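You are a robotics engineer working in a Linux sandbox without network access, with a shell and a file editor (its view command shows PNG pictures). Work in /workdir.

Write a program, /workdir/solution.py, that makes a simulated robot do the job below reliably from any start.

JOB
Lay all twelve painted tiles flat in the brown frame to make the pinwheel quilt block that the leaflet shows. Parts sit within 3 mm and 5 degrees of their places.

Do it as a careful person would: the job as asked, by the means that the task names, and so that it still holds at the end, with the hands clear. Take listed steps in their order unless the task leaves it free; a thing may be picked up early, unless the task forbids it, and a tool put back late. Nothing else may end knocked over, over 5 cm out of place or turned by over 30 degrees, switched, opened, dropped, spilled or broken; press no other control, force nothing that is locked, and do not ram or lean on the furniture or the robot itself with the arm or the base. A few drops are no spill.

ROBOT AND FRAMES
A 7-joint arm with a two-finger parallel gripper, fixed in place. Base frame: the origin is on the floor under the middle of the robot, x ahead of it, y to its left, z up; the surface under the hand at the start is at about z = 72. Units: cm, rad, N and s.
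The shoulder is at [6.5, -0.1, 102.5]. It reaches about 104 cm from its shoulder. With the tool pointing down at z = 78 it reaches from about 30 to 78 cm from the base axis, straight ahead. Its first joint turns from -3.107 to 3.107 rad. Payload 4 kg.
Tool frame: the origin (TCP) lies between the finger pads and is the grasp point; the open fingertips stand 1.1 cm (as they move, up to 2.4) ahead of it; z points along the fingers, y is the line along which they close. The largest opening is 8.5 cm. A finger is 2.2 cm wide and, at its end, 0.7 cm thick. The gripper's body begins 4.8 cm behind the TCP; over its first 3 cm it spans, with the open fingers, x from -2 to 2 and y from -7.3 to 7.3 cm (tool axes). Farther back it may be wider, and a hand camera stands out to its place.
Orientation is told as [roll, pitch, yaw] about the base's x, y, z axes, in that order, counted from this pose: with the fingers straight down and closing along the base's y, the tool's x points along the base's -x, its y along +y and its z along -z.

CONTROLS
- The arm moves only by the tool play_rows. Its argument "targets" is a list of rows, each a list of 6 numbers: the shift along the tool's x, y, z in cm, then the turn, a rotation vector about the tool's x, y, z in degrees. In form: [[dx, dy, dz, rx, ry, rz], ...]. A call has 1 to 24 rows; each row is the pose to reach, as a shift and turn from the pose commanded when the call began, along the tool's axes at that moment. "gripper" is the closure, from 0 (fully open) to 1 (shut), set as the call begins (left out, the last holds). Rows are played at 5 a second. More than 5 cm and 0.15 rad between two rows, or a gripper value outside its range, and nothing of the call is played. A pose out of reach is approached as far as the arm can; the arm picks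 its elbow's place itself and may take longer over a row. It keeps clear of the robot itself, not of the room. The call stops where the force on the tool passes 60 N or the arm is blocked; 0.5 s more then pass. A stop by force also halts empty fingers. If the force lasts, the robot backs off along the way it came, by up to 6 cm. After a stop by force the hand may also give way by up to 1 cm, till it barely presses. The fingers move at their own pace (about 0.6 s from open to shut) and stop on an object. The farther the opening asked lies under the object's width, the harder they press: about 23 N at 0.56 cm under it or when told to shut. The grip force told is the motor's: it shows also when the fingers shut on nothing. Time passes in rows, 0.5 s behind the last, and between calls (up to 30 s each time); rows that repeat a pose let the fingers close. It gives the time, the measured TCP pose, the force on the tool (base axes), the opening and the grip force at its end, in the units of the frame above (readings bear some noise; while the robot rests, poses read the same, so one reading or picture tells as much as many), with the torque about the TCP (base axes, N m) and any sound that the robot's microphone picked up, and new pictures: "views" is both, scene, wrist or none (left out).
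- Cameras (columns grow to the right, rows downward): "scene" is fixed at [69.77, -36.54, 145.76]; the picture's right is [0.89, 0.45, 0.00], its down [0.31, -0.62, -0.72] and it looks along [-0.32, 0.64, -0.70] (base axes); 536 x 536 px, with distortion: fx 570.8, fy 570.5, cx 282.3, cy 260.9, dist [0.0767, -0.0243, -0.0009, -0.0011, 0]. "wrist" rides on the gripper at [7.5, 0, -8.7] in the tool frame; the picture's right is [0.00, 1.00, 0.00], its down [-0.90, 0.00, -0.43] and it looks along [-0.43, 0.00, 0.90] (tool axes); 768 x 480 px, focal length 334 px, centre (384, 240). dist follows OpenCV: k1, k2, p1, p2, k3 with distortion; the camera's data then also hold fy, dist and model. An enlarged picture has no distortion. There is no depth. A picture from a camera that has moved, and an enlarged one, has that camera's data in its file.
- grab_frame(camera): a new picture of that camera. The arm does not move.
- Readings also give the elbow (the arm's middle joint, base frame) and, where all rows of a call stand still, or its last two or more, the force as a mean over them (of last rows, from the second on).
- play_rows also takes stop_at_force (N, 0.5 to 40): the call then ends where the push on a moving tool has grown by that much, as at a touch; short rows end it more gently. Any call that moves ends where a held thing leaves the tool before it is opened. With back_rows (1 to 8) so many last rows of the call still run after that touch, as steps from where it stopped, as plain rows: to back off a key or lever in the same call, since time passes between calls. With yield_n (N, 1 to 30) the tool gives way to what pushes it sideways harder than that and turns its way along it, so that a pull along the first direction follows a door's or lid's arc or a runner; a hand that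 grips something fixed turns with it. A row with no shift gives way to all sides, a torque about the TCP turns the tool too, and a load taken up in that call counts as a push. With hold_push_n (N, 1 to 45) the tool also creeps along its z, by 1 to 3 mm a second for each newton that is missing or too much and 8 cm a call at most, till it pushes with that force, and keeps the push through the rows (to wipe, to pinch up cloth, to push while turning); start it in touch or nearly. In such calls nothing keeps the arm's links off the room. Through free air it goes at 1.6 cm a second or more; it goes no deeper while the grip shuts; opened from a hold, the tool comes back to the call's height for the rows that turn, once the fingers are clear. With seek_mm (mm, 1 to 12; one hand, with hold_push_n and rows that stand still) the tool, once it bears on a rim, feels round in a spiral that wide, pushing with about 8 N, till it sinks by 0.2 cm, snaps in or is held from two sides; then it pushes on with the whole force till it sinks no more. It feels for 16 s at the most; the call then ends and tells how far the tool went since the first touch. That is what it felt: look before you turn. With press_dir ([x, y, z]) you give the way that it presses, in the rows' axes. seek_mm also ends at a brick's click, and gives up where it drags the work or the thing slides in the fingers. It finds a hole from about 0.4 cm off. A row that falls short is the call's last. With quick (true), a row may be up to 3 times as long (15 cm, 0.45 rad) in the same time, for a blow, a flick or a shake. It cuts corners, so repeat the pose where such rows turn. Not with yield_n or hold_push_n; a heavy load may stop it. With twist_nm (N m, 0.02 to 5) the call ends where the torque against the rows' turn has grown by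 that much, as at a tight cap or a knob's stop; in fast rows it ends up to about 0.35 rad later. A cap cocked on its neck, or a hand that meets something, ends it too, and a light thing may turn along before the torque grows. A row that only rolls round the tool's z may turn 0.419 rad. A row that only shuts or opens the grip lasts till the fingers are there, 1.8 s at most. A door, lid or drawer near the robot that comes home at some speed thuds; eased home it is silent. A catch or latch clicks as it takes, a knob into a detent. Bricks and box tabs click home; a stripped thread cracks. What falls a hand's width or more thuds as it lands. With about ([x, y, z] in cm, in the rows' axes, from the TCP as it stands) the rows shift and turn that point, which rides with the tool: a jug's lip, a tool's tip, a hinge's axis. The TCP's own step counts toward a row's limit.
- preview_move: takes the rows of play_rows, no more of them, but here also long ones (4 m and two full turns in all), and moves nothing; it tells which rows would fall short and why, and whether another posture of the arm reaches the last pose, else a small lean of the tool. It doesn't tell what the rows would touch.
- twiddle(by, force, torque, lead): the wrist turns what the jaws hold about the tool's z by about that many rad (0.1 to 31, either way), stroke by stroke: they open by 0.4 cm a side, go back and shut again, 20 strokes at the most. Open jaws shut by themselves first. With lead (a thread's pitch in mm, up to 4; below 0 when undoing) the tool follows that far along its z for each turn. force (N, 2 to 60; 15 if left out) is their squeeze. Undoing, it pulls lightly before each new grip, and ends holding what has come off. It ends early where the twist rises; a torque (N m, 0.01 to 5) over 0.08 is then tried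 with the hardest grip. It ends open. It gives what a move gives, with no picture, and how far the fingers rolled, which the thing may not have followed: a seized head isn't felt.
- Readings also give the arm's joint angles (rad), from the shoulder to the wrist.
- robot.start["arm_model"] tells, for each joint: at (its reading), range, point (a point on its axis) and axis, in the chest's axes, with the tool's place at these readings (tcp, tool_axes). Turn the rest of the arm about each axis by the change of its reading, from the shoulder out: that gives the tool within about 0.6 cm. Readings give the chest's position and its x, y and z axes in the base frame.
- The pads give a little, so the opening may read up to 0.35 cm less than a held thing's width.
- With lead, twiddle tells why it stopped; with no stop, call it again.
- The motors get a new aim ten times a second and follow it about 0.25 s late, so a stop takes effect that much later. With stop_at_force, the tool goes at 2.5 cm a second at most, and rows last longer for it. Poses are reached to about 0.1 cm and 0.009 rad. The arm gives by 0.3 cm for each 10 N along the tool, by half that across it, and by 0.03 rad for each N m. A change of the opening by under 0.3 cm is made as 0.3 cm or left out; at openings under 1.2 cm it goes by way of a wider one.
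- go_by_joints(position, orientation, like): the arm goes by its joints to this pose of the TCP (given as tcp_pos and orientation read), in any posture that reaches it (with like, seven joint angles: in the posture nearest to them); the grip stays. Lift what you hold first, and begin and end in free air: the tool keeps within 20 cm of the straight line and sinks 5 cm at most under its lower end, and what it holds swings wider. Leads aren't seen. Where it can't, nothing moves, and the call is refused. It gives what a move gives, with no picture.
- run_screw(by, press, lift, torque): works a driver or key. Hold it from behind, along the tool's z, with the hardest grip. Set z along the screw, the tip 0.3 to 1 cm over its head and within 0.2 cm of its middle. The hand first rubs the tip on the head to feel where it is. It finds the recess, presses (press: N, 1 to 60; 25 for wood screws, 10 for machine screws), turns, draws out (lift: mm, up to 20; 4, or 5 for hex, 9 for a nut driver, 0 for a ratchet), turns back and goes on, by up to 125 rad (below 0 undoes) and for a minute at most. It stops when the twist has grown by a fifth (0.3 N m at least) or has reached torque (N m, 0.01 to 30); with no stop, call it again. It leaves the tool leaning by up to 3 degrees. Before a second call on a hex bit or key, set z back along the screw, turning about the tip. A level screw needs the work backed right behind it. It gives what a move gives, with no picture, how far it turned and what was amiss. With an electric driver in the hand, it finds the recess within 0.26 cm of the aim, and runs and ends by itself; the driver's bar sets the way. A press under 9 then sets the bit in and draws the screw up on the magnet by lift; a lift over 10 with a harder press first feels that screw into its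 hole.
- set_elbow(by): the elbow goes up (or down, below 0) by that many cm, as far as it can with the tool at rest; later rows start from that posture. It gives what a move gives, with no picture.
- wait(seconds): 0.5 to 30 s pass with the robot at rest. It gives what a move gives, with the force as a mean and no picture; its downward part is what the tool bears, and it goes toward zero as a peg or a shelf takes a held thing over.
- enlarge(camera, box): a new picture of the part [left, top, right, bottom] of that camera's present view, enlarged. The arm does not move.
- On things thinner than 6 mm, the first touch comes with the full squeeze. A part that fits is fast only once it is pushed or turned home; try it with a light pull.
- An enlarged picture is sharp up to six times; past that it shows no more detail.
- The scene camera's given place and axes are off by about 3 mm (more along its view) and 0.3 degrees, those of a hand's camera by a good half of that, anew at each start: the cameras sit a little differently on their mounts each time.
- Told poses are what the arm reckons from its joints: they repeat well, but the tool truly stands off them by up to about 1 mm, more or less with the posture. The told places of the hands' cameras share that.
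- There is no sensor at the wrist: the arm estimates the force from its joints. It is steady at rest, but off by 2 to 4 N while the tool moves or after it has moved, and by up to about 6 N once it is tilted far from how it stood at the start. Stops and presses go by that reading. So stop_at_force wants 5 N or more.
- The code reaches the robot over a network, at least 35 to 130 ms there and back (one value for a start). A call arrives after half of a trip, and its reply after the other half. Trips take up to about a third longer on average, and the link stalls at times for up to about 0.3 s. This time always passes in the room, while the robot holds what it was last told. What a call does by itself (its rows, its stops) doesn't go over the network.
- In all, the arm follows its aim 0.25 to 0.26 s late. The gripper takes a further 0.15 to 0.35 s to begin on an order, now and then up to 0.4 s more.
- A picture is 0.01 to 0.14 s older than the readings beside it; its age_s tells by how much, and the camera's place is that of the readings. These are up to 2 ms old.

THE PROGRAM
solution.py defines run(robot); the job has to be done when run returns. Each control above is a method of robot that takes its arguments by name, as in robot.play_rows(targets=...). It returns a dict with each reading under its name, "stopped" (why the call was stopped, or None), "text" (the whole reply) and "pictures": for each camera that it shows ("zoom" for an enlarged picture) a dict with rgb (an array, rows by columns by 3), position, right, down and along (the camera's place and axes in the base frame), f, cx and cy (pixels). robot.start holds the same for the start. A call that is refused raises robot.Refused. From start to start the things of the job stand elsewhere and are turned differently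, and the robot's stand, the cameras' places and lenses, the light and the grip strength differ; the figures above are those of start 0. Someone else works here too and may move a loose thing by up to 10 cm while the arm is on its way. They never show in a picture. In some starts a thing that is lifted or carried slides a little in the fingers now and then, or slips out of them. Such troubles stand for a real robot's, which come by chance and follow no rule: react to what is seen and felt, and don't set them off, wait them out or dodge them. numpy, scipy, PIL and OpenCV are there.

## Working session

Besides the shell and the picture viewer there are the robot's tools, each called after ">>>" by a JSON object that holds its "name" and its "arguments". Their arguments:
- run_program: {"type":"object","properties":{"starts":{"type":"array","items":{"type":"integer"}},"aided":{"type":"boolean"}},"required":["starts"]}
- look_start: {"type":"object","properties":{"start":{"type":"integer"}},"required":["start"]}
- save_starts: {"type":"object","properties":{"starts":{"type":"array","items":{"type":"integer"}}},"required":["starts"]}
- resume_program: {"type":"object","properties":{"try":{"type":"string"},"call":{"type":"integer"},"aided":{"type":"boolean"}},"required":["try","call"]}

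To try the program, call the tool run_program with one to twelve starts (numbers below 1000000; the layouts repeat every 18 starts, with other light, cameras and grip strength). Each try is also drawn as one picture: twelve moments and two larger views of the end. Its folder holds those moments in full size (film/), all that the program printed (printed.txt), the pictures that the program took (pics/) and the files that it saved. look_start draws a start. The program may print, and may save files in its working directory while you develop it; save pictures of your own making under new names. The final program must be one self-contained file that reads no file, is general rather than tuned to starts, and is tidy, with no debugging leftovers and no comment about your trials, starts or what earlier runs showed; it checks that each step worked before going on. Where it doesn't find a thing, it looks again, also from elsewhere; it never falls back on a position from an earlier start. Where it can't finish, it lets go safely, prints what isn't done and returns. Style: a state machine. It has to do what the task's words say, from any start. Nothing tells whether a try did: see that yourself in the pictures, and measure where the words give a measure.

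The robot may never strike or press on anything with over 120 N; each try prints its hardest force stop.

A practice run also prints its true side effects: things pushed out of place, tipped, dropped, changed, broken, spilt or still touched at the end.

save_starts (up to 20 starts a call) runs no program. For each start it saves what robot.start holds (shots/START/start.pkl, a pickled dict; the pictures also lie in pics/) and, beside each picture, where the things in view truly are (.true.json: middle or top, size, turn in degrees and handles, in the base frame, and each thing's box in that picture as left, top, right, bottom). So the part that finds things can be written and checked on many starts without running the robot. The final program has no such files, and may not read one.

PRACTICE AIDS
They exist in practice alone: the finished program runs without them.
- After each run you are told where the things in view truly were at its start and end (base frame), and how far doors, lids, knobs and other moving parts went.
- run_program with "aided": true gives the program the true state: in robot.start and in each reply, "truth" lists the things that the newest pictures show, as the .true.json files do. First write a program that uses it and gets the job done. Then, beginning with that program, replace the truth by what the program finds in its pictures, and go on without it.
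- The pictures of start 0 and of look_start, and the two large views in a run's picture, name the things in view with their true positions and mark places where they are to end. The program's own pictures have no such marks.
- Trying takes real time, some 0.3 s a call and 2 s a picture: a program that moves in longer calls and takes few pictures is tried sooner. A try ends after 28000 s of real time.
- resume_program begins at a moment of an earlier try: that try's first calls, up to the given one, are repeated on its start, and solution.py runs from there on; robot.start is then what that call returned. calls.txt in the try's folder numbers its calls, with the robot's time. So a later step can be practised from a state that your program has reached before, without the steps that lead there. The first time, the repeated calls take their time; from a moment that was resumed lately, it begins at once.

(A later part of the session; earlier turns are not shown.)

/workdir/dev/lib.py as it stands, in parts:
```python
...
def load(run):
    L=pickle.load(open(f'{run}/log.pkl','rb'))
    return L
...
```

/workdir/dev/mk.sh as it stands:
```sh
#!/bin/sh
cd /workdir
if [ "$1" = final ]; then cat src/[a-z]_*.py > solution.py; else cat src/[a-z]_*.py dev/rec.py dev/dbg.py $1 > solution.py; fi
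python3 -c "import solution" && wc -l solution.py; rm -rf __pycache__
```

```bash
cd /workdir && sed -n 1,350p src/e_job.py
```

```text
# ---------------------------------------------------------------- the job

GRIP_DEPTH = 0.55
BACK_OFF = 4.5
HOVER_GAP = 0.25
PUSH_GAP = 0.3
TIGHT = Pose((0, -0.12, 0))
LEAST_ROOM = 0.12
CLOSE_UP = [114, 0, 654, 338]
MAX_TRIES, MAX_MENDS = 24, 6

# tool is the pose to close at, and held is the tile's pose in tool axes once it is lifted.
Grasp = namedtuple("Grasp", "cost tool opening held room")
Push = namedtuple("Push", "gain start end")


def grip_on(width, flip, pitch, roll, offset, depth):
    """The tool's pose in a tile's axes, with the fingertips' middle at a depth under the top face."""
    axes = turn((roll, 0, 0)) @ turn((0, pitch, 0)) @ turn(UP * flip) @ DOWN
    return Pose((offset, 0, -depth), axes) @ Pose(-UP * fingertip_lead(width))


class Job:
    """The state machine. Each state is a method that returns the next state, or None at the end.

    number is the slot being worked on, tile the tile, and held its pose in tool axes while it is held.
    """

    def __init__(self, robot):
        self.arm = Arm(robot)
        self.grey, self.mount = USUAL_GREY, Pose()
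        self.table = None
        self.number = self.tile = self.grasp = self.held = self.push = None
        self.clearing = False
        self.tries = Counter()

    def run(self):
        state = self.find_frame
        while state:
            try:
                state = state()
            except Stopped:
                state = self.recover

    def spent(self, key, limit):
        self.tries[key] += 1
        return self.tries[key] > limit

    # ------------------------------------------------------------ looking and moving

    @property
    def up(self):
        """The direction of the design's top, towards the leaflet."""
        return self.table.frame.pose.yaw + np.pi / 2

    def easy_facing(self):
        return self.up + np.clip(wrap(facing_of(self.arm.aim) - self.up), -1.6, 1.6)

    def look(self, box=None):
        view = View(self.arm.picture(box=box), self.grey, self.mount)
        view.blank_hand(self.arm.pose, self.arm.opening)
        if self.table:
            view.learn_grey(self.table.bare_board())
        if self.held:
            self.tile.pose = self.arm.pose @ self.held
        return view

    def look_again(self, tile):
        """Forget a loose tile and look for it from higher up, from another side each time. Returns it if found."""
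        table, point = self.table, tile.middle()
        self.rise()
        table.loose.remove(tile)
        for _ in range(3):
            self.tries["look"] += 1
            facing, aside = self.up + 1.5 * np.sin(2 * self.tries["look"]), 7 * (-1) ** self.tries["look"]
            self.travel(self.viewpoint(point, facing, 27, aside), opening=WIDE_OPEN)
            table.take_stock(self.look(), point, 20)
            found = table.nearest(tile.colour, point, 6.0)
            if found:
                break
        return found

    def tip_points(self, opening):
        """Points on the fingertips and on what they hold, in tool axes."""
        load = [Tile(self.tile.colour, self.held).corners()] if self.held else []
        return np.vstack([finger_points(opening), *load])

    def leaflet_room(self, tool, opening=6.0):
        if not (self.table and self.table.leaflet):
            return np.inf
        return self.table.leaflet.distance(tool(np.vstack([HAND_BODY, self.tip_points(opening)]))).min()

    def finger_room(self, tool, opening, tile):
        """How far the tool can sink before its fingertips meet something other than the tile."""
        return room_over(self.table.solids(tool.p, tile), tool(finger_points(opening)), 0.2).min()

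    def viewpoint(self, point, facing, height, aside=0.0):
        """A tool pose that shows a point from a height, leant about the point as far as it has to be."""
        place = Pose.level(point, facing)((0.24 * height - CAMERA[0], aside, height + CAMERA[2]))
        across = heading(self.arm.azimuth(point) - np.pi / 2)
        options = []
        for lean, spin in product(np.arange(-0.3, 0.7, 0.05), (0, -0.4, 0.4, -0.8, 0.8)):
            tool = Pose(point, turn(across * lean) @ turn(UP * spin)) @ hand_down(place - point, facing)
            trouble = max(self.arm.strain(tool) - 0.6, 0) + max(2.0 - self.leaflet_room(tool), 0)
            options.append((10 * trouble + abs(lean) + abs(spin) / 2, tool))
        return min(options, key=lambda option: option[0])[1]

    def travel(self, goal, opening=None):
        """Go from one raised pose to another, keeping in front of the leaflet."""
        self.arm.untwist()
        ends, back, middle = (self.arm.aim, goal), heading(self.up), self.table.board.pose.p
        needed = min(1.5, *map(self.leaflet_room, ends)) - 0.1
        for limit in (np.inf, 10, 6, 2, -2):
            vias = [end.moved(-back * max((end.p - middle) @ back - limit, 0)) for end in ends]
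            if all(self.leaflet_room(pose) >= needed for pose in self.arm.way(*vias, 2.0)):
                break
        self.arm.move(*(vias if limit < np.inf else ()), goal, opening=opening)

    def raised(self, tool):
        """The pose, lifted until the fingers and what they hold pass over everything on the table."""
        lowest = tool(np.vstack([self.tip_points(0.0), self.tip_points(self.arm.opening)]))[:, 2].min()
        return tool.moved(UP * max(self.table.highest() + 2.0 - lowest, 0))

    def rise(self):
        self.arm.move(self.raised(self.arm.aim), stride=1.0)

    def stroke(self, start, end):
        """Lower the shut fingertips beside a tile, push it, draw back and rise."""
        arm = self.arm
        self.travel(self.raised(start), opening=0)
        if arm.creep(start, stride=0.4):
            arm.creep(end, stride=0.1 + norm(end.p - start.p) / 20)
            arm.move(arm.aim.moved((start.p - end.p) * 0.2 / norm(start.p - end.p)))
        self.rise()

    def measure_hold(self, view):
        """Fit the held tile and the frame to one view, so that the camera's errors cancel between them.

        Returns for each whether it matches the view.
        """
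        slides = [(0, 0), (0, 0.15), (0, -0.15), (0.8, 0), (-0.8, 0), (0, 0.35), (0, -0.35), (0, 0.6), (0, -0.6)]
        starts = [self.tile.pose @ Pose((shift, 0, 0), turn((0, pitch, 0))) for shift, pitch in slides]
        needed = max(0.88 - 0.04 * self.tries[self.number], 0.6)
        tile_seen = fit_from(self.tile, starts, [view], self.table.block(), HELD_SPREAD) > needed
        if tile_seen:
            self.held = self.arm.pose.inverse() @ self.tile.pose
        return tile_seen, self.table.refit_block(view, [self.tile])

    # ------------------------------------------------------------ planning

    def way_to_lay(self, tile, held):
        """The held pose, the right way round, if it lets the tile go straight into its slot; else None."""
        place = self.table.place(self.number)
        held = min(tile.ways(held), key=lambda way: abs(self.arm.swing(place @ way.inverse())))
        return held if self.can_lay(tile, held) else None

    def can_lay(self, tile, held):
        depth = -held.inverse()(finger_points(tile.width))[:, 2].min()
        tool = self.table.place(self.number) @ held.inverse()
        return (not self.clearing and 0.25 < depth < 0.9 and Pose(R=tool.R @ DOWN).tilt < 0.2
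                and self.arm.strain(tool) < 1 and self.leaflet_room(tool) > 1)

    def plan_grasp(self, tile):
        """The grasp that is most nearly square to the tile and that the arm and the fingers have room for."""
        width, line, solids = tile.width, tile.grip_line(), self.table.solids(tile.pose.p, tile)
        offsets = (0, -2, 2, -4, 4) if tile.colour == "blue" else (0,)
        shapes = grid(np.arange(-6, 7) * 0.08, np.arange(-4, 5) * 0.06, offsets, (1.6, 0.8))
        oddities = np.abs(shapes - [0, 0, 0, 1.6]) @ [4, 10, 0.1, 0.5]
        best = Grasp(np.inf, None, None, None, None)
        for oddity, (pitch, roll, offset, spare) in zip(np.sort(oddities), shapes[oddities.argsort()]):
            if oddity >= best.cost:
                break
            depth = GRIP_DEPTH + 0.3 * width * abs(roll) + 0.5 * abs(pitch)
            for flip in (0, np.pi):
                tool = tile.pose @ line @ grip_on(width, flip, pitch, roll, offset, depth)
                strain = max(self.arm.strain(tool), self.arm.strain(tool @ Pose(-UP * BACK_OFF)))
                cost = oddity + 0.6 * strain + 30 * max(strain - 1, 0)
                cost += 0.08 * abs(self.arm.swing(tool) - self.arm.swing(self.arm.aim))
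                if cost >= best.cost:
                    continue
                hand = tool(np.vstack([finger_points(width + spare), finger_points(width + 0.2), HAND_BODY]))
                behind = self.leaflet_room(tool, width + spare)
                room = min(behind, *(solid.distance(hand).min() for solid in solids))
                cost += 3 * max(0.35 - room, 0) + 30 * max(LEAST_ROOM - room, 0) + 3 * max(1.2 - behind, 0)
                held = (line @ grip_on(width, flip, pitch, 0, offset, depth)).inverse()
                if cost < best.cost and not self.way_to_lay(tile, held):
                    cost += 0.7
                if cost < best.cost:
                    best = Grasp(cost, tool, width + spare, held, room)
        return best

    def push_ends(self, tile, edge, facing, length):
        """The tool's poses before and after a push on a point of a tile's upper edge; None if there is no room.

        facing is the direction that the fingers come from. Near the leaflet the hand leans away from it.
        """
        arm, outward = self.arm, heading(facing)
        start = edge + outward * (THICK * max(-tile.pose.R[:, 2] @ outward, 0) + FINGER_WIDTH / 2 + PUSH_GAP)
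        tips = np.linspace(start, start - outward * (PUSH_GAP + length), 4 + int(length)) + UP * 3
        facings = sorted((facing, facing + np.pi), key=lambda angle: abs(arm.swing(hand_down(edge, angle))))
        for lean, angle in product((0, 0.35), facings):
            hand = Pose(R=turn(heading(self.up - np.pi / 2) * lean)) @ hand_down(UP * fingertip_lead(0), angle)
            depth = min(1.1, min(self.finger_room(hand.moved(tip), 0, tile) for tip in tips) - 3.15)
            ends = [hand.moved(tip - UP * (3 + depth)) for tip in tips[[0, -1]]]
            if depth > 0.35 and all(arm.strain(end) < 1 and self.leaflet_room(end, 0) > 0.5 for end in ends):
                return ends
        return None

    def plan_push(self, tile, goal, least_gain):
        """The push square to one of a tile's sides that takes it nearest to a goal, or None."""
        middle = tile.outline.mean(0)
        radius = norm(tile.outline - middle) / np.sqrt(len(tile.outline))
        best = None
        for ((a, b, _), normal), lever in product(zip(tile.rims(), tile.normals), (0, -1, 1, -2, 2, -5, 5)):
            share = ((middle - a) @ (b - a) / norm(b - a) + lever) / norm(b - a)
            point, facing = np.r_[a + share * (b - a), 0], goal.yaw + np.arctan2(normal[1], normal[0])
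            outward = heading(facing)
            length = (tile.pose(point) - goal(point)) @ outward + THICK * max(-tile.pose.R[:, 2] @ outward, 0)
            gain = length / np.hypot(1, lever / radius)
            if 0.12 < share < 0.88 and gain > (best.gain if best else least_gain):
                ends = self.push_ends(tile, tile.pose(point), facing, length)
                best = Push(gain, *ends) if ends else best
        return best

    def plan_shove(self, tile, facing, length):
        """The ends of a push from any direction through about the middle of a tile, or None."""
        rim = np.linspace(tile.top(), np.roll(tile.top(), 1, 0), 30).reshape(-1, 3)
        near, aside, _ = ((rim - tile.middle()) @ spun(facing).R).T
        for lever in (0, -1, 1):
            first = np.where(np.abs(aside - lever) < 0.9, near, -np.inf).argmax()
            edge = rim[first] + heading(facing + np.pi / 2) * (lever - aside[first])
            ends = self.push_ends(tile, edge, facing, length)
            if ends:
                break
        return ends

    def ways_out(self, tile, facing):
        """The shoves from a direction that meet nothing and free a tile for the fingers, as (cost, ends, goal).

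        A tile that leans on something may come free by falling flat.
        """
        table, here, sole, options = self.table, tile.pose, tile.sole(), []
        farthest = max(table.beyond_board(here.p) + 0.3, -0.5)
        for length in np.arange(1.5, 24, 1.5):
            goal = here.moved(-heading(facing) * length)
            climb = -room_over([table.leaflet, *table.solids(goal.p, tile)], sole + goal.p - here.p, -0.35).min()
            ends = climb < 0.5 and table.beyond_board(goal.p) < farthest and self.plan_shove(tile, facing, length)
            if not ends:
                break
            tile.pose = goal
            grasp, tile.pose = self.plan_grasp(tile), here
            if grasp.room > LEAST_ROOM or here.tilt > 0.3 and not self.clearing:
                cost = grasp.cost + 10 * max(climb - 0.2, 0) + max(table.beyond_board(goal.p) + 2, 0) + 0.15 * length
                options.append((cost, ends, goal))
            if grasp.room > 0.6:
                break
        return options

    def free_spot(self):
        """The held tile's pose at a free and handy spot on the board, lying or standing as it was."""
        table, arm, tile = self.table, self.arm, self.tile
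        stance = tile.grip_line().inverse()
        stance = stance.moved(-UP * (THICK + Tile(tile.colour, stance).corners()[:, 2].min()))
        shapes = [np.c_[shape, np.zeros(len(shape))] for shape in (tile.outline, rectangle(2.6, tile.width + 4))]
        spots = [table.board.pose @ Pose.level((x, y, THICK), yaw)
                 for x, y, yaw in product(range(-36, 37, 2), np.arange(-12, 12.1, 1.5), np.arange(8) * np.pi / 4)]
        spots = [spot for spot in spots if table.beyond_board(spot(shapes[0])) < -0.2]
        outlines = [np.array([spot(shape)[:, :2] for spot in spots]) for shape in shapes]
        room = np.min([gap_between(outline, thing.footprint())
                       for outline in outlines for thing in (table.frame, *table.loose)], axis=0)

        def cost(index):
            tool = spots[index] @ stance @ self.held.inverse()
            square = spots[index] @ grip_on(tile.width, 0, 0, 0, 0, GRIP_DEPTH)
            return (3 * max(1.2 - room[index], 0) + 0.1 * max(6 - room[index], 0)
                    + 3 * arm.strain(tool) + max(4 - self.leaflet_room(tool), 0)
                    + 0.5 * abs(abs(arm.swing(square)) - np.pi / 2) + 0.01 * norm(tool.p - arm.aim.p)
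                    + 0.1 * max(abs(norm(square.p[:2] - arm.shoulder[:2]) - 48) - 14, 0))

        return spots[min(np.argsort(-room)[:max(300, (room > 1.2).sum())], key=cost)] @ stance

    # ------------------------------------------------------------ states: getting to know the table

    def find_frame(self):
        """Go to where the scene camera shows the frame; failing that, look around with the hand."""
        arm, rim_z = self.arm, TABLE_Z + BOARD_THICK + FRAME_HEIGHT
        if self.spent("start", 4):
            return self.give_up
        self.table, views = None, [View(arm.picture("scene"))]
        score, guess = spot_frame(views[0], rim_z)
        points = [guess.p] if score > 0.3 else []
        points += [(*(arm.shoulder + 48 * heading(angle))[:2], rim_z) for angle in (0, 0.5, 1, -0.5, -1, 1.5, -1.5)]
        for point in np.array(points):
            try:
                arm.unfold(self.viewpoint(point, arm.azimuth(point) - 1.4, 40))
            except Stopped:
                continue
            arm.move(arm.aim, opening=WIDE_OPEN)
            views.append(self.look())
            frame = locate_frame(views[-1], rim_z, 1.0)
            if frame:
                wings = grid(np.r_[-38:-18, 18:38], np.arange(-8, 9), [-FRAME_HEIGHT])
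                poses = [frame.flat_at(frame.p[2]) @ spun(k * np.pi / 2) for k in range(4)]
                poses = [pose for pose in poses if pose.R[:, 1] @ (pose.p - arm.shoulder) > 0]
                self.table = Table(max(poses, key=lambda pose: sum(view.paint("grey", pose(wings))[0].sum()
                                                                   for view in views)))
                return self.touch_floor
        return self.find_frame

    def touch_floor(self):
        """Feel the height of the frame's floor, which the camera alone cannot tell apart from its mount."""
        table, arm = self.table, self.arm
        expected = table.rim_z - RIM_HEIGHT + fingertip_lead(0)
        above = hand_down((*table.frame.pose.p[:2], expected + 3), facing_of(arm.aim))
        arm.move(above, opening=0)
        arm.move(above.moved(-UP * 2))
        touched = not arm.creep(above.moved(-UP * 4), stride=0.12)
        error = arm.pose.p[2] - expected
        arm.move(above.moved(UP * 5), stride=2.0)
        if not touched or abs(error) > 0.9:
            return self.find_frame
        self.table = Table(table.frame.pose.moved(UP * error))
        return self.calibrate_camera

    def calibrate_camera(self):
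        views = []
        for facing, height in ((-1.7, 24), (-0.9, 16), (0, 24), (0.9, 16), (1.7, 24)):
            self.arm.move(self.viewpoint(self.table.frame.pose.p, self.up + facing, height), opening=WIDE_OPEN)
            views.append(self.look())
        self.grey = np.mean([view.grey for view in views], axis=0)
        mount, share = calibrate(self.table.frame, views)
        if share < 0.85:
            return self.find_frame
        self.mount = mount
        return self.survey

    def survey(self):
        """Look along the whole board; later rounds look from other places and farther out."""
        table, views, rounds = self.table, [], self.tries["survey"]
        if self.spent("survey", 12):
            return self.give_up
        places = (-42, -24, 0, 24, 42) if rounds % 2 == 0 else (-52, -33, -13, 13, 33, 52)
        centres = [table.board.pose((x, 0, THICK)) for x in places]
        for x, centre in zip(places, centres):
            facing = self.up + (np.pi / 2 - 0.3 * (rounds // 2)) * (1 if x <= 0 else -1)
            self.travel(self.viewpoint(centre, facing, 36), opening=WIDE_OPEN)
            views.append(self.look())
        if not table.leaflet:
```

```bash
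cd /workdir && sed -n 351,700p src/e_job.py
```

```text
            fit([table.board], views, [], [3, 3, 0.01, 0.001, 0.001, 0.05], (2, 1.5, 1, 0.5, 0.3, 0.2))
            table.leaflet = spot_leaflet(views, table.frame.pose)
        for view, centre in zip(views, centres):
            table.take_stock(view, centre, 30)
        return self.verify if table.laid else self.choose

    # ------------------------------------------------------------ states: one tile

    def choose(self):
        """Clear strays out of the frame, else fill the next slot in the leaflet's order. Upper tiles go first."""
        table = self.table
        self.number = next((number for number in range(len(DESIGN)) if number not in table.laid), None)
        if self.number is None:
            return self.report
        if self.spent(self.number, MAX_TRIES):
            return self.give_up
        self.clearing = bool(table.strays())
        tiles = table.strays() or [tile for tile in table.loose if tile.colour == DESIGN[self.number].colour]
        if not tiles:
            return self.survey
        plans = [(self.plan_grasp(tile), tile) for tile in tiles if not tile.stands]
        if not plans:
            self.tile = tiles[0]
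            return self.topple
        self.grasp, self.tile = min(plans, key=lambda plan: plan[0].cost - 2 * plan[1].pose.p[2])
        return self.inspect

    def inspect(self):
        """Measure the tile from one side and from just over the grasp, and end there."""
        table, last = self.table, self.tile
        facing = facing_of(self.grasp.tool)
        aside = -7 * np.sign(heading(facing + np.pi / 2) @ (last.pose.p - table.board.pose.p) or 1)
        self.travel(self.viewpoint(last.pose.p, facing, 19, aside), opening=WIDE_OPEN)
        views = [self.look()]
        table.take_stock(views[0], last.pose.p, 16)
        self.tile = tile = table.nearest(last.colour, last.pose.p, 3.0)
        if tile is None or tile.stands and not last.stands:
            return self.choose
        self.grasp = self.plan_grasp(tile)
        for _ in range(3):
            self.travel(self.grasp.tool @ Pose(-UP * BACK_OFF), opening=tile.width + 2.4)
            views.append(self.look())
            needed = max(0.75 - 0.02 * self.tries[self.number], 0.55)
            if table.refit(tile, views) < needed or table.is_gone(views[-1], tile):
                break
            before, self.grasp = self.grasp, self.plan_grasp(tile)
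            change = before.tool.step_to(self.grasp.tool)
            if self.grasp.room < LEAST_ROOM / 3 or self.tries["miss"] >= 2:
                return self.shove
            if norm(change[:3]) < 1.5 and norm(change[3:]) < 0.25:
                return self.pick
        self.look_again(tile)
        return self.choose

    def topple(self):
        """Tip over a tile that stands on a side, to where it has room to fall. If it is hemmed in, move it first."""
        table, arm = self.table, self.arm
        self.tile = tile = self.look_again(self.tile)
        if tile is None or not tile.stands:
            return self.choose if tile else self.verify
        middle, corners = tile.middle(), tile.corners()
        peak = corners[corners[:, 2] > corners[:, 2].max() - 0.8].mean(0)
        contact = middle + 0.6 * (peak - middle) + UP * fingertip_lead(0)
        across, options = np.arctan2(tile.pose.R[1, 2], tile.pose.R[0, 2]), []
        for way, flip in product((across, across + np.pi), (0, np.pi)):
            reach = ((middle - corners) @ heading(way)).max() + FINGER_WIDTH / 2 + 2 * PUSH_GAP
            start, end = (hand_down(contact + heading(way) * step, way + flip) for step in (-reach, 0.7))
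            fallen = np.vstack([tile.sole() + heading(way) * step + UP * 0.4 for step in (1, 2, 3)])
            clash = np.mean([solid.distance(fallen) < 0 for solid in table.solids(middle, tile)], axis=1).sum()
            trouble = max(arm.strain(start), arm.strain(end), 2 - self.leaflet_room(end), 2 - self.leaflet_room(start),
                          1 - self.finger_room(start, 0, tile))
            options.append((max(trouble, 0.9) + clash + 0.1 * max(table.beyond_board(fallen), 0), start, end))
        cost, start, end = min(options, key=lambda option: option[0])
        self.tries["topple", self.number] += 1
        if self.tries["topple", self.number] % 3 == 0 or cost > 1.05 and tile.pose.tilt > 1.1:
            self.grasp = self.plan_grasp(tile)
            return self.inspect
        self.stroke(start, end)
        self.look_again(tile)
        return self.verify if table.frame.distance(middle)[0] < 6 else self.choose

    def shove(self):
        """Push a tile that the fingers cannot get around to where they can: square to a side, or along the frame."""
        table, tile, here = self.table, self.tile, self.tile.pose
        facings = np.r_[here.yaw + np.arctan2(*tile.normals.T[::-1]), self.up + np.arange(4) * np.pi / 2]
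        options = [option for facing in facings for option in self.ways_out(tile, facing)]
        self.tries["miss"] = 0
        if not options or self.spent(("shove", self.number), 4):
            return self.make_room
        _, ends, goal = min(options, key=lambda option: option[0])
        self.rise()
        self.stroke(*ends)
        tile.pose = goal
        self.look_again(tile)
        return self.verify if table.frame.distance(here.p)[0] < 8 else self.choose

    def make_room(self):
        """Take away the nearest tile that can be gripped, to free this one. With none, try the tight grasp."""
        table, fingers = self.table, self.grasp.tool(finger_points(self.grasp.opening))
        others = [*table.loose, *(table.laid.values() if self.tile in table.strays() else ())]
        near = [tile for tile in others if tile is not self.tile and tile.distance(fingers).min() < 15]
        self.tries["shove", self.number] = 0
        for tile in sorted(near, key=lambda tile: tile.distance(fingers).min()):
            grasp = self.plan_grasp(tile)
            if tile.stands or grasp.room > LEAST_ROOM:
                table.take_up(tile)
                self.tile, self.grasp, self.clearing = tile, grasp, True
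                return self.topple if tile.stands else self.inspect
        self.travel(self.grasp.tool @ Pose(-UP * BACK_OFF))
        return self.pick

    def pick(self):
        arm, tile, grasp = self.arm, self.tile, self.grasp
        arm.move(grasp.tool @ Pose(-UP * 1.8), stride=1.5, opening=grasp.opening)
        if arm.creep(grasp.tool, stride=0.3) or norm(arm.pose.p - grasp.tool.p) < 0.25:
            arm.grip(tile.width - 0.7)
            if arm.loaded and abs(arm.opening - tile.width) < 0.4:
                self.table.loose.remove(tile)
                self.held, self.tries["miss"] = grasp.held, 0
                self.rise()
                return self.carry
            arm.grip(grasp.opening)
        self.tries["miss"] += 1
        arm.move(grasp.tool @ Pose(-UP * BACK_OFF), stride=1.5)
        return self.choose

    def carry(self):
        if not self.arm.loaded:
            return self.recover
        held = self.way_to_lay(self.tile, self.held)
        if not held:
            return self.set_aside
        self.held = held
        self.travel(self.raised(self.table.place(self.number) @ held.inverse()))
        self.tries["align"] = self.tries["insert"] = 0
        return self.align

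    def align(self):
        """Bring the tile just over its gap, by what one picture shows of both."""
        table, arm = self.table, self.arm
        tile_seen, frame_seen = self.measure_hold(self.look())
        if not arm.loaded:
            return self.recover
        if not frame_seen:
            return self.refind_frame
        if not tile_seen or not self.can_lay(self.tile, self.held):
            return self.set_aside
        hover = table.roomiest(self.number).moved(UP * (THICK + HOVER_GAP)) @ self.held.inverse()
        error = arm.pose.step_to(hover)
        if norm(error[:3]) < 0.25 and norm(error[3:]) < 0.03:
            return self.insert
        if self.spent("align", 8):
            return self.set_aside
        arm.move(hover.moved(UP * max(-error[2], 0.3)), stride=1.0)
        return self.align if arm.creep(hover, stride=0.4, force=10) else self.set_aside

    def insert(self):
        """Lower the tile past its neighbours, then past the rim, as far as the fingers can follow."""
        table, arm, tile = self.table, self.arm, self.tile
        places = table.roomiest(self.number), table.roomiest(self.number, rails=True), table.aim(self.number)
        entry, low, final = (place @ self.held.inverse() for place in places)
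        room = min(self.finger_room(tool.moved(UP * THICK), tile.width + 0.6, tile) for tool in (entry, low, final))
        height = max(THICK - room + 0.12, 0.1)
        if height > THICK - 0.25:
            return self.set_aside
        halfway = max(height, THICK - 0.4)
        arm.move(entry.moved(UP * (THICK + HOVER_GAP)))
        arm.creep(entry.moved(UP * halfway), low.moved(UP * halfway), low.moved(UP * height), stride=0.15)
        seen = all(self.measure_hold(self.look()))
        if not arm.loaded:
            return self.recover
        error = tile.pose.step_to(table.aim(self.number))
        sunk = tile.top()[:, 2].max() < table.seat_z + min(height + 0.3, THICK - 0.15)
        if seen and sunk and norm(error[:2]) < 0.9 and abs(error[5]) < 0.1:
            return self.release
        self.rise()
        return self.set_aside if self.spent("insert", 2) else self.align

    def release(self):
        """Slide the tile to its aim, which also pushes back neighbours that stand in the way, and let go."""
        table, arm, tile = self.table, self.arm, self.tile
        aim = table.aim(self.number)
        slid = Pose((*aim.p[:2], tile.pose.p[2]), turn(UP * (aim.yaw - tile.pose.yaw)) @ tile.pose.R)
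        arm.creep(slid @ self.held.inverse(), stride=0.1)
        arm.grip(tile.width + 0.6)
        tile.pose, self.held = aim, None
        table.laid[self.number], self.tries["mend", self.number] = tile, 0
        self.rise()
        return self.verify

    def set_aside(self):
        """Put the tile down on a free spot of the board, to take it again squarely."""
        table, arm, tile = self.table, self.arm, self.tile
        if not arm.loaded:
            return self.recover
        self.rise()
        for _ in range(3):
            spot = self.free_spot()
            tool = spot @ self.held.inverse()
            self.travel(self.raised(tool).moved(UP * 2))
            table.take_stock(self.look(), spot.p, 14, [tile])
            shape = Tile(tile.colour, spot).footprint()
            if all(gap_between(shape, other.footprint()) > 0.4 for other in table.loose):
                break
        arm.move(tool.moved(UP * 2), stride=2.0)
        arm.creep(tool.moved(UP * max(0.1, 2.15 - self.finger_room(arm.aim, tile.width, tile))), stride=0.3)
        if not arm.loaded:
            return self.recover
        arm.grip(tile.width + 1.2)
        tile.pose, self.held = spot, None
        table.loose.append(tile)
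        self.rise()
        return self.verify

    # ------------------------------------------------------------ states: checking and mending

    def verify(self):
        """Look at the frame from two places, and measure each tile in it against the frame."""
        table, facing, views = self.table, self.easy_facing(), []
        for aside in (-6, 6):
            self.travel(self.viewpoint(table.frame.pose.p, facing, 26, aside), opening=WIDE_OPEN)
            view, frame = self.look(CLOSE_UP), Frame(table.frame.pose)
            if fit_block([frame], view, table.things()[1:]) < 0.6:
                return self.refind_frame
            if not views:
                table.put_frame(frame.pose.flat_at(table.rim_z))
            view.camera = table.frame.pose @ frame.pose.inverse() @ view.camera
            views.append(view)
        table.refit_laid(views)
        table.take_stock(views[-1], table.frame.pose.p, 15)
        if [number for number in range(len(DESIGN)) if number not in table.laid and table.adopt(number)]:
            table.refit_laid(views)
        return self.judge

    def judge(self):
        """Decide whether a laid tile needs a push or a press, or has to come out again.

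        A full block with a tile out of place is drawn tight, by pushing the strips inward until the seams close.
        """
        table = self.table
        if table.strays() and len(table.laid) < len(DESIGN):
            return self.choose
        full = len(table.laid) == len(DESIGN)
        if full and max(map(table.misplacement, table.laid)) < 0.7:
            return self.report
        for number, tile in sorted(table.laid.items(), key=lambda item: not table.is_raised(item[1])):
            self.number, self.tile = number, tile
            if full and tile.colour == "blue" and not table.is_raised(tile):
                self.push = self.plan_push(tile, table.place(number) @ TIGHT, 0.08)
            else:
                self.push = self.plan_push(tile, table.aim(number), 0.16)
            if (self.push or table.is_raised(tile)) and not self.spent(("mend", number), MAX_MENDS):
                pressing = not self.push or table.is_raised(tile) and self.tries["mend", number] % 3 == 2
                return self.press if pressing else self.nudge
            if table.misplacement(number) > 2:
                table.take_up(tile)
                break
        return self.choose

    def nudge(self):
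        table, push = self.table, self.push
        self.travel(self.raised(push.start), opening=0)
        before = table.frame.pose
        if table.refit_block(self.look()):
            shift = table.frame.pose(before.inverse()(push.start.p)) - push.start.p
            self.stroke(push.start.moved(shift * [1, 1, 0]), push.end.moved(shift * [1, 1, 0]))
        return self.verify

    def press(self):
        """Press lightly on the raised side of a tile that is caught in its gap, and feel whether it is flat."""
        points = self.tile.face_points()
        point = points[points[:, 2] >= np.percentile(points[:, 2], 65)].mean(0)
        tool = hand_down((*point[:2], self.table.seat_z + fingertip_lead(0) + 0.05), self.easy_facing())
        self.travel(self.raised(tool), opening=0)
        self.arm.creep(tool, stride=0.25, force=10)
        if self.arm.pose.p[2] < tool.p[2] + 0.12:
            self.table.known_flat.add(self.tile)
        self.rise()
        return self.verify

    def refind_frame(self):
        """The frame is not where it was: look for it from higher up, from one side and then the other."""
        table = self.table
        if self.spent("refind", 12):
            return self.give_up
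        self.rise()
        self.travel(self.viewpoint(table.frame.pose.p, self.up + (-1) ** self.tries["refind"] * 1.4, 40))
        found, yaw = locate_frame(self.look(), table.rim_z, 0.05), table.frame.pose.yaw
        if not found:
            return self.refind_frame
        table.put_frame(Pose.level((*found.p[:2], table.rim_z), yaw + wrap(found.yaw - yaw, np.pi / 2)))
        return self.carry if self.held else self.verify

    def recover(self):
        """After a stopped move or a lost tile: get clear, and look where the tile has come to lie."""
        arm = self.arm
        if self.spent("recover", 60):
            return self.give_up
        arm.aim = arm.pose
        if not (self.table and self.table.leaflet):
            arm.move(arm.aim.moved(UP * 5))
            return self.find_frame
        arm.play([arm.aim] * 2)
        point = arm.pose.flat_at(self.table.rim_z).p
        if not arm.loaded:
            self.held = None
        arm.untwist()
        self.rise()
        if self.held:
            return self.carry
        self.travel(self.viewpoint(point, facing_of(arm.aim), 30), opening=WIDE_OPEN)
        self.table.take_stock(self.look(), point, 24)
        return self.verify if self.table.frame.distance(point)[0] < 14 else self.choose

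    def give_up(self):
        """Lower what is held until it rests, let go and get clear."""
        arm = self.arm
        with suppress(Stopped):
            if self.held and arm.loaded:
                drop = arm.aim(self.tip_points(arm.opening))[:, 2].min() - TABLE_Z
                arm.creep(arm.aim.moved(-UP * drop), stride=0.4)
                arm.grip(self.tile.width + 1.2)
            arm.move(arm.aim.moved(UP * 8), stride=1.5)
        return self.report

    def report(self):
        laid = self.table.laid if self.table else {}
        undone = [f"{slot.colour} tile {number + 1} is {'out of place' if number in laid else 'not laid'}"
                  for number, slot in enumerate(DESIGN) if number not in laid or self.table.misplacement(number) > 1]
        print("Not done: " + ", ".join(undone) if undone else "All twelve tiles lie in their places.")


def run(robot):
    Job(robot).run()
```

```bash
cd /workdir && ls runs | tail -20; ls runs/036*; grep -n -i "go_by\|refus" runs/036*/calls.txt | cut -c1-400 | tail; cat dev/x_ring.py; cat dev/x_chaos.py
```

```text
029_start39
029_start40
029_start41
029_start42
029_start43
029_start44
029_start45
029_start46
030_start38
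031_start38
032_start38
033_start38
034_start0
034_start3
034_start5
034_start6
034_start7
034_start8
035_start5
036_start8
calls.txt
film
film.png
log.pkl
pics
printed.txt
snaps.pkl
solution.py
trace.txt
2:2 12.8 s go_by_joints
359:359 599.9 s go_by_joints
import zlib
_carry=Job.carry
def carry(j):
    nx=_carry(j)
    if not hasattr(j,'rng'): j.rng=np.random.default_rng(zlib.crc32(j.arm.robot.start['pictures']['wrist']['rgb'].tobytes())+SEED)
    r=j.rng
    if nx==j.align and j.tries['chaos',j.number]<1 and r.random()<RATE:
        j.tries['chaos',j.number]+=1
        for _ in range(30):
            side=r.choice([0,2,3,0,2,3,1])*np.pi/2; along=r.uniform(-8,8); t=j.tile
            yaw=-np.pi/2+r.normal()*.12 if r.random()<.65 else r.uniform(0,6.3)
            ext=-(spun(yaw)(np.c_[t.outline,0*t.outline[:,0]])[:,0].min())
            p=j.table.frame.pose@spun(side)@Pose.level((10.03+ext+r.uniform(-.6,1.2),along,0),yaw)
            g=j.raised(p@j.held.inverse())
            if j.arm.strain(g)<.9 and j.leaflet_room(g)>1:
                j.travel(g); j.arm.grip(j.tile.width+1.5); print('[0] DROP%d'%j.number,_f(j.table.frame.pose.inverse()(p.p),1))
                return j.recover
    return nx
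Job.carry=carry
SEED,RATE=1,.45
import zlib
_carry=Job.carry
def carry(j):
    nx=_carry(j)
    if not hasattr(j,'rng'): j.rng=np.random.default_rng(zlib.crc32(j.arm.robot.start['pictures']['wrist']['rgb'].tobytes())+SEED)
    r=j.rng
    if nx==j.align and j.tries['chaos',j.number]<1 and r.random()<RATE:
        j.tries['chaos',j.number]+=1
        a=j.arm.aim; d=heading(r.uniform(0,6.3))*r.choice([.6,1.5,2.5,4,6]); sp=r.uniform(-1,1)*r.choice([.05,.5])
        g=a.moved(d,UP*sp)
        if j.arm.strain(g)<1 and j.leaflet_room(g)>1:
            j.arm.move(g); j.arm.grip(j.tile.width+1.5); print('[0] DROP%d'%j.number,_f(d,1),round(sp,2))
            return j.recover
    return nx
Job.carry=carry
SEED,RATE=3,.4
```

```bash
cd /workdir && sed -n 348,364p runs/036*/calls.txt | cut -c1-300; cat dev/t33.py; cat dev/rec.py | head -60
```

```text
348 564.1 s play_rows
349 567.1 s play_rows
350 569.8 s play_rows
351 570.8 s play_rows
352 572.6 s play_rows
353 573.7 s play_rows
354 574.8 s play_rows
355 575.9 s play_rows
356 581.3 s play_rows
357 582.4 s play_rows
358 587.9 s play_rows
359 599.9 s go_by_joints
360 600.9 s play_rows
361 602.7 s play_rows
362 602.8 s grab_frame
363 606.7 s play_rows
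364 606.9 s enlarge
exec(open('/workdir/dev/t30.py').read())
run='runs/'+sys.argv[1].replace('_','_start'); L=load(run)
for i in map(int,sys.argv[2:]):
    r=L[i][2]
    if 'tcp_pos' in r: print(i,len(L[i][1].get('targets',[])),_f(r['tcp_pos'],1),_f(r['joint angles'],2),'elb',_f(r['elbow'],0),r['stopped'] and r['stopped'][:60])
print(L[int(sys.argv[-1])][2]['text'][:700])
print(L[0][2]['arm_model']['range'])

# ======== development only: record everything
import pickle, time, traceback
np.set_printoptions(precision=2, suppress=True, linewidth=200)
class Rec:
    def __init__(s, robot):
        s.r=robot; s.Refused=robot.Refused; s.start=robot.start; s.log=[('start',{},s.pack(robot.start))]; s.truth=robot.start.get('truth'); s.t=0
    def pack(s,r):
        r=dict(r); r['pictures']={k:dict(p,rgb=cv2.imencode('.png',p['rgb'])[1]) for k,p in (r.get('pictures') or {}).items()}; return r
    def __getattr__(s,n):
        def f(**kw):
            t0=time.time(); r=getattr(s.r,n)(**kw); r['real']=time.time()-t0; s.log.append((n,kw,s.pack(r)))
            if r.get('truth'): s.truth=r['truth']
            s.t=r.get('time_s',s.t)
            if r.get('stopped'): print(f'   [{len(s.log)-1}] stopped:',str(r['stopped'])[:90])
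            return r
        return f
    def save(s): pickle.dump(s.log,open('log.pkl','wb')); print('cpu',round(time.process_time()),{k:round(sum(l[2].get('real',0) for l in s.log if l[0]==k)) for k in ('play_rows','grab_frame')})
```

```bash
cd /workdir && python3 - <<'E'
import pickle,numpy as np
L=pickle.load(open('runs/036_start8/log.pkl','rb'))
for i,(n,kw,r) in enumerate(L[:12]):
    if 'tcp_pos' in r: print(i,n,len(kw.get('targets',[])),r['tcp_pos'],r['orientation'],np.round(r['joint angles'],2),r.get('stopped'), r['text'][:300].replace('\n',' | ') if i in (3,4,5) else '')
E
head -20 runs/036_start8/trace.txt
```

```text
0 start 0 [32.48, 34.42, 79.84] [0.335, 0.0, -0.808] [ 0.29  0.82 -0.99  2.2  -1.55 -0.72  3.06] None 
1 play_rows 2 [32.47, 34.43, 79.83] [0.335, 0.0, -0.808] [ 0.29  0.82 -0.99  2.2  -1.55 -0.72  3.06] None 
2 play_rows 24 [31.57, 33.32, 110.02] [0.332, 0.002, -1.805] [ 0.3   0.45 -1.31  1.5  -2.39 -1.6   2.88] None 
3 play_rows 2 [31.6, 33.3, 109.97] [0.333, 0.0, -1.81] [ 0.3   0.45 -1.3   1.5  -2.39 -1.61  2.87] None time_s: 582.4 | tcp_pos: [31.6, 33.3, 109.97] | orientation: [0.333, 0.0, -1.81] | force: [1.1, 0.0, -1.1] | mean force: [1.32, 0.34, -1.08] | wrist_torque: [0.02, 0.16, -0.05] | gripper_width: 8.51 | finger_force: 0.1 | joint angles: [0.302, 0.45, -1.302, 1.503, -2.386, -1.607, 2.869] | elbow: [23.3, 4.29, 140.6] | jo
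4 play_rows 24 [31.67, 33.26, 110.04] [0.335, 0.005, -2.81] [ 0.59  0.57 -0.95  1.19 -2.53 -1.89  2.05] None time_s: 587.9 | tcp_pos: [31.67, 33.26, 110.04] | orientation: [0.335, 0.005, -2.81] | force: [0.1, 0.5, 0.1] | wrist_torque: [-0.1, 0.11, -0.02] | gripper_width: 8.51 | finger_force: 0.1 | joint angles: [0.588, 0.567, -0.953, 1.192, -2.531, -1.89, 2.053] | elbow: [24.9, 11.61, 138.29] | joints allow a turn about the
5 go_by_joints 0 [31.59, 33.31, 109.9] [0.0, 0.001, -2.229] [ 0.88  0.26 -0.04  1.39  0.01  1.5  -0.01] None time_s: 599.9 | tcp_pos: [31.59, 33.31, 109.9] | orientation: [0.0, 0.001, -2.229] | force: [0.7, 0.3, 0.5] | wrist_torque: [-0.14, 0.25, -0.15] | gripper_width: 8.51 | finger_force: 0.0 | joint angles: [0.881, 0.257, -0.042, 1.389, 0.012, 1.496, -0.01] | elbow: [13.19, 7.89, 143.21] | chest position: [-0.0, -0.0, 10
6 play_rows 2 [31.57, 33.33, 109.92] [0.0, 0.002, -2.227] [ 0.88  0.26 -0.04  1.39  0.01  1.5  -0.01] None 
7 play_rows 5 [31.37, 33.03, 95.4] [0.0, 0.0, -2.227] [ 0.9   0.35 -0.02  1.74  0.01  1.05 -0.  ] None 
9 play_rows 6 [50.64, 33.19, 91.47] [0.0, 0.002, -2.227] [ 0.64  0.69  0.01  1.29 -0.    1.16  0.28] None 
11 play_rows 4 [41.31, 40.43, 91.41] [0.0, 0.002, -2.227] [ 0.86  0.65  0.02  1.38 -0.01  1.12  0.07] None 
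[1] recover STOPPED [ 31.57  33.32 110.02] 8.51 0.0
[4] UNTWIST (0.30 0.45 -1.30 1.50 -2.39 -1.61 2.87) (0.88 0.26 -0.04 1.39 0.01 1.50 -0.01)
[3] recover>verify c c y c c
[9] verify>judge q(1.00 0.99 0.83 0.96 0.99 1.00 0.99 0.99 0.96 1.00 0.26 0.39) laid [0, 1, 2, 3, 4, 5, 6] strays []
[13] choose>inspect slot 7 yellow (29.9 37.8 74.0) cost 0.10
[13] inspect>pick q1.00 err(-0.04 -0.04 -0.05) dyaw -0.2 tilt 0/0 cost 0.00 rp(0 0) swing 1.3
[17] pick>carry w 4.14 f 18.6
[22] align>align q(1.00 1.00) hold(0.03 -0.02 -0.02)(-0.1 0.4 -0.1) at (0.01 0.08 3.38) -0.1d t0.4 gaps(0.02 0.12 0.19 0.19 0.29)
[25] align>insert q(1.00 1.00) hold(0.03 -0.02 -0.03)(-0.1 0.4 -0.2) at (0.07 0.03 1.67) -0.1d t0.2 gaps(0.10 0.14 0.12 0.14 0.24)
[26] insert>release q(1.00 0.99) hold(0.04 -0.03 -0.02)(-0.1 0.4 -0.2) at (0.06 0.05 0.56) -0.1d t0.2 gaps(0.07 0.14 0.14 0.16 0.26) q3 -0.1 sw 0.8
[32] verify>judge q(1.00 1.00 0.92 0.97 0.88 1.00 0.99 0.98 0.91 0.96 1.00) (0.02 0.12 0.00) 0.3d t0.0 gaps(0.00 0.16 0.15 0.26 0.37) err(0.02 -0.01 -0.04) dyaw 0.1 tilt 0/0
[36] choose>inspect slot 8 cream (34.7 25.7 73.9) cost 0.02
[36] inspect>pick q0.97 err(-0.09 -0.13 0.07) dyaw 0.6 tilt 6/8 cost 0.00 rp(-0 0) swing 0.6
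[40] pick>carry w 4.14 f 18.5
[45] align>align q(1.00 0.99) hold(0.00 -0.04 0.07)(-0.0 1.3 0.2) at (-0.04 -0.04 3.38) 0.0d t1.4 gaps(0.18 0.18 0.18 -0.02 -0.06 0.21)
[48] align>insert q(1.00 0.97) hold(-0.01 -0.04 0.09)(-0.0 1.3 0.2) at (0.12 0.05 1.56) 0.0d t0.2 gaps(0.00 0.17 0.22 0.08 -0.02 0.37)
[49] insert>release q(1.00 0.95) hold(-0.05 0.03 0.11)(0.0 1.7 0.2) at (0.11 0.00 0.71) 0.3d t0.5 gaps(0.03 0.14 0.27 0.03 0.01 0.37) q3 -0.5 sw 2.4
[55] verify>judge q(1.00 0.99 0.76 0.97 0.88 0.99 0.99 0.87 0.93 0.96 1.00 1.00) (0.11 0.00 0.00) 0.6d t0.0 gaps(0.00 0.15 0.30 0.01 0.02 0.38) err(0.04 -0.05 -0.04) dyaw 0.5 tilt 0/0
[59] choose>inspect slot 9 cream (17.2 46.4 74.0) cost 0.00
[59] inspect>pick q1.00 err(0.07 -0.01 -0.04) dyaw 0.2 tilt 0/0 cost 0.00 rp(0 0) swing 1.7
```

```bash
cd /workdir && sed -i 's/^SEED,RATE=.*/SEED,RATE=2,.35/' dev/x_ring.py && dev/mk.sh dev/x_ring.py
```

```text
1865 solution.py
```

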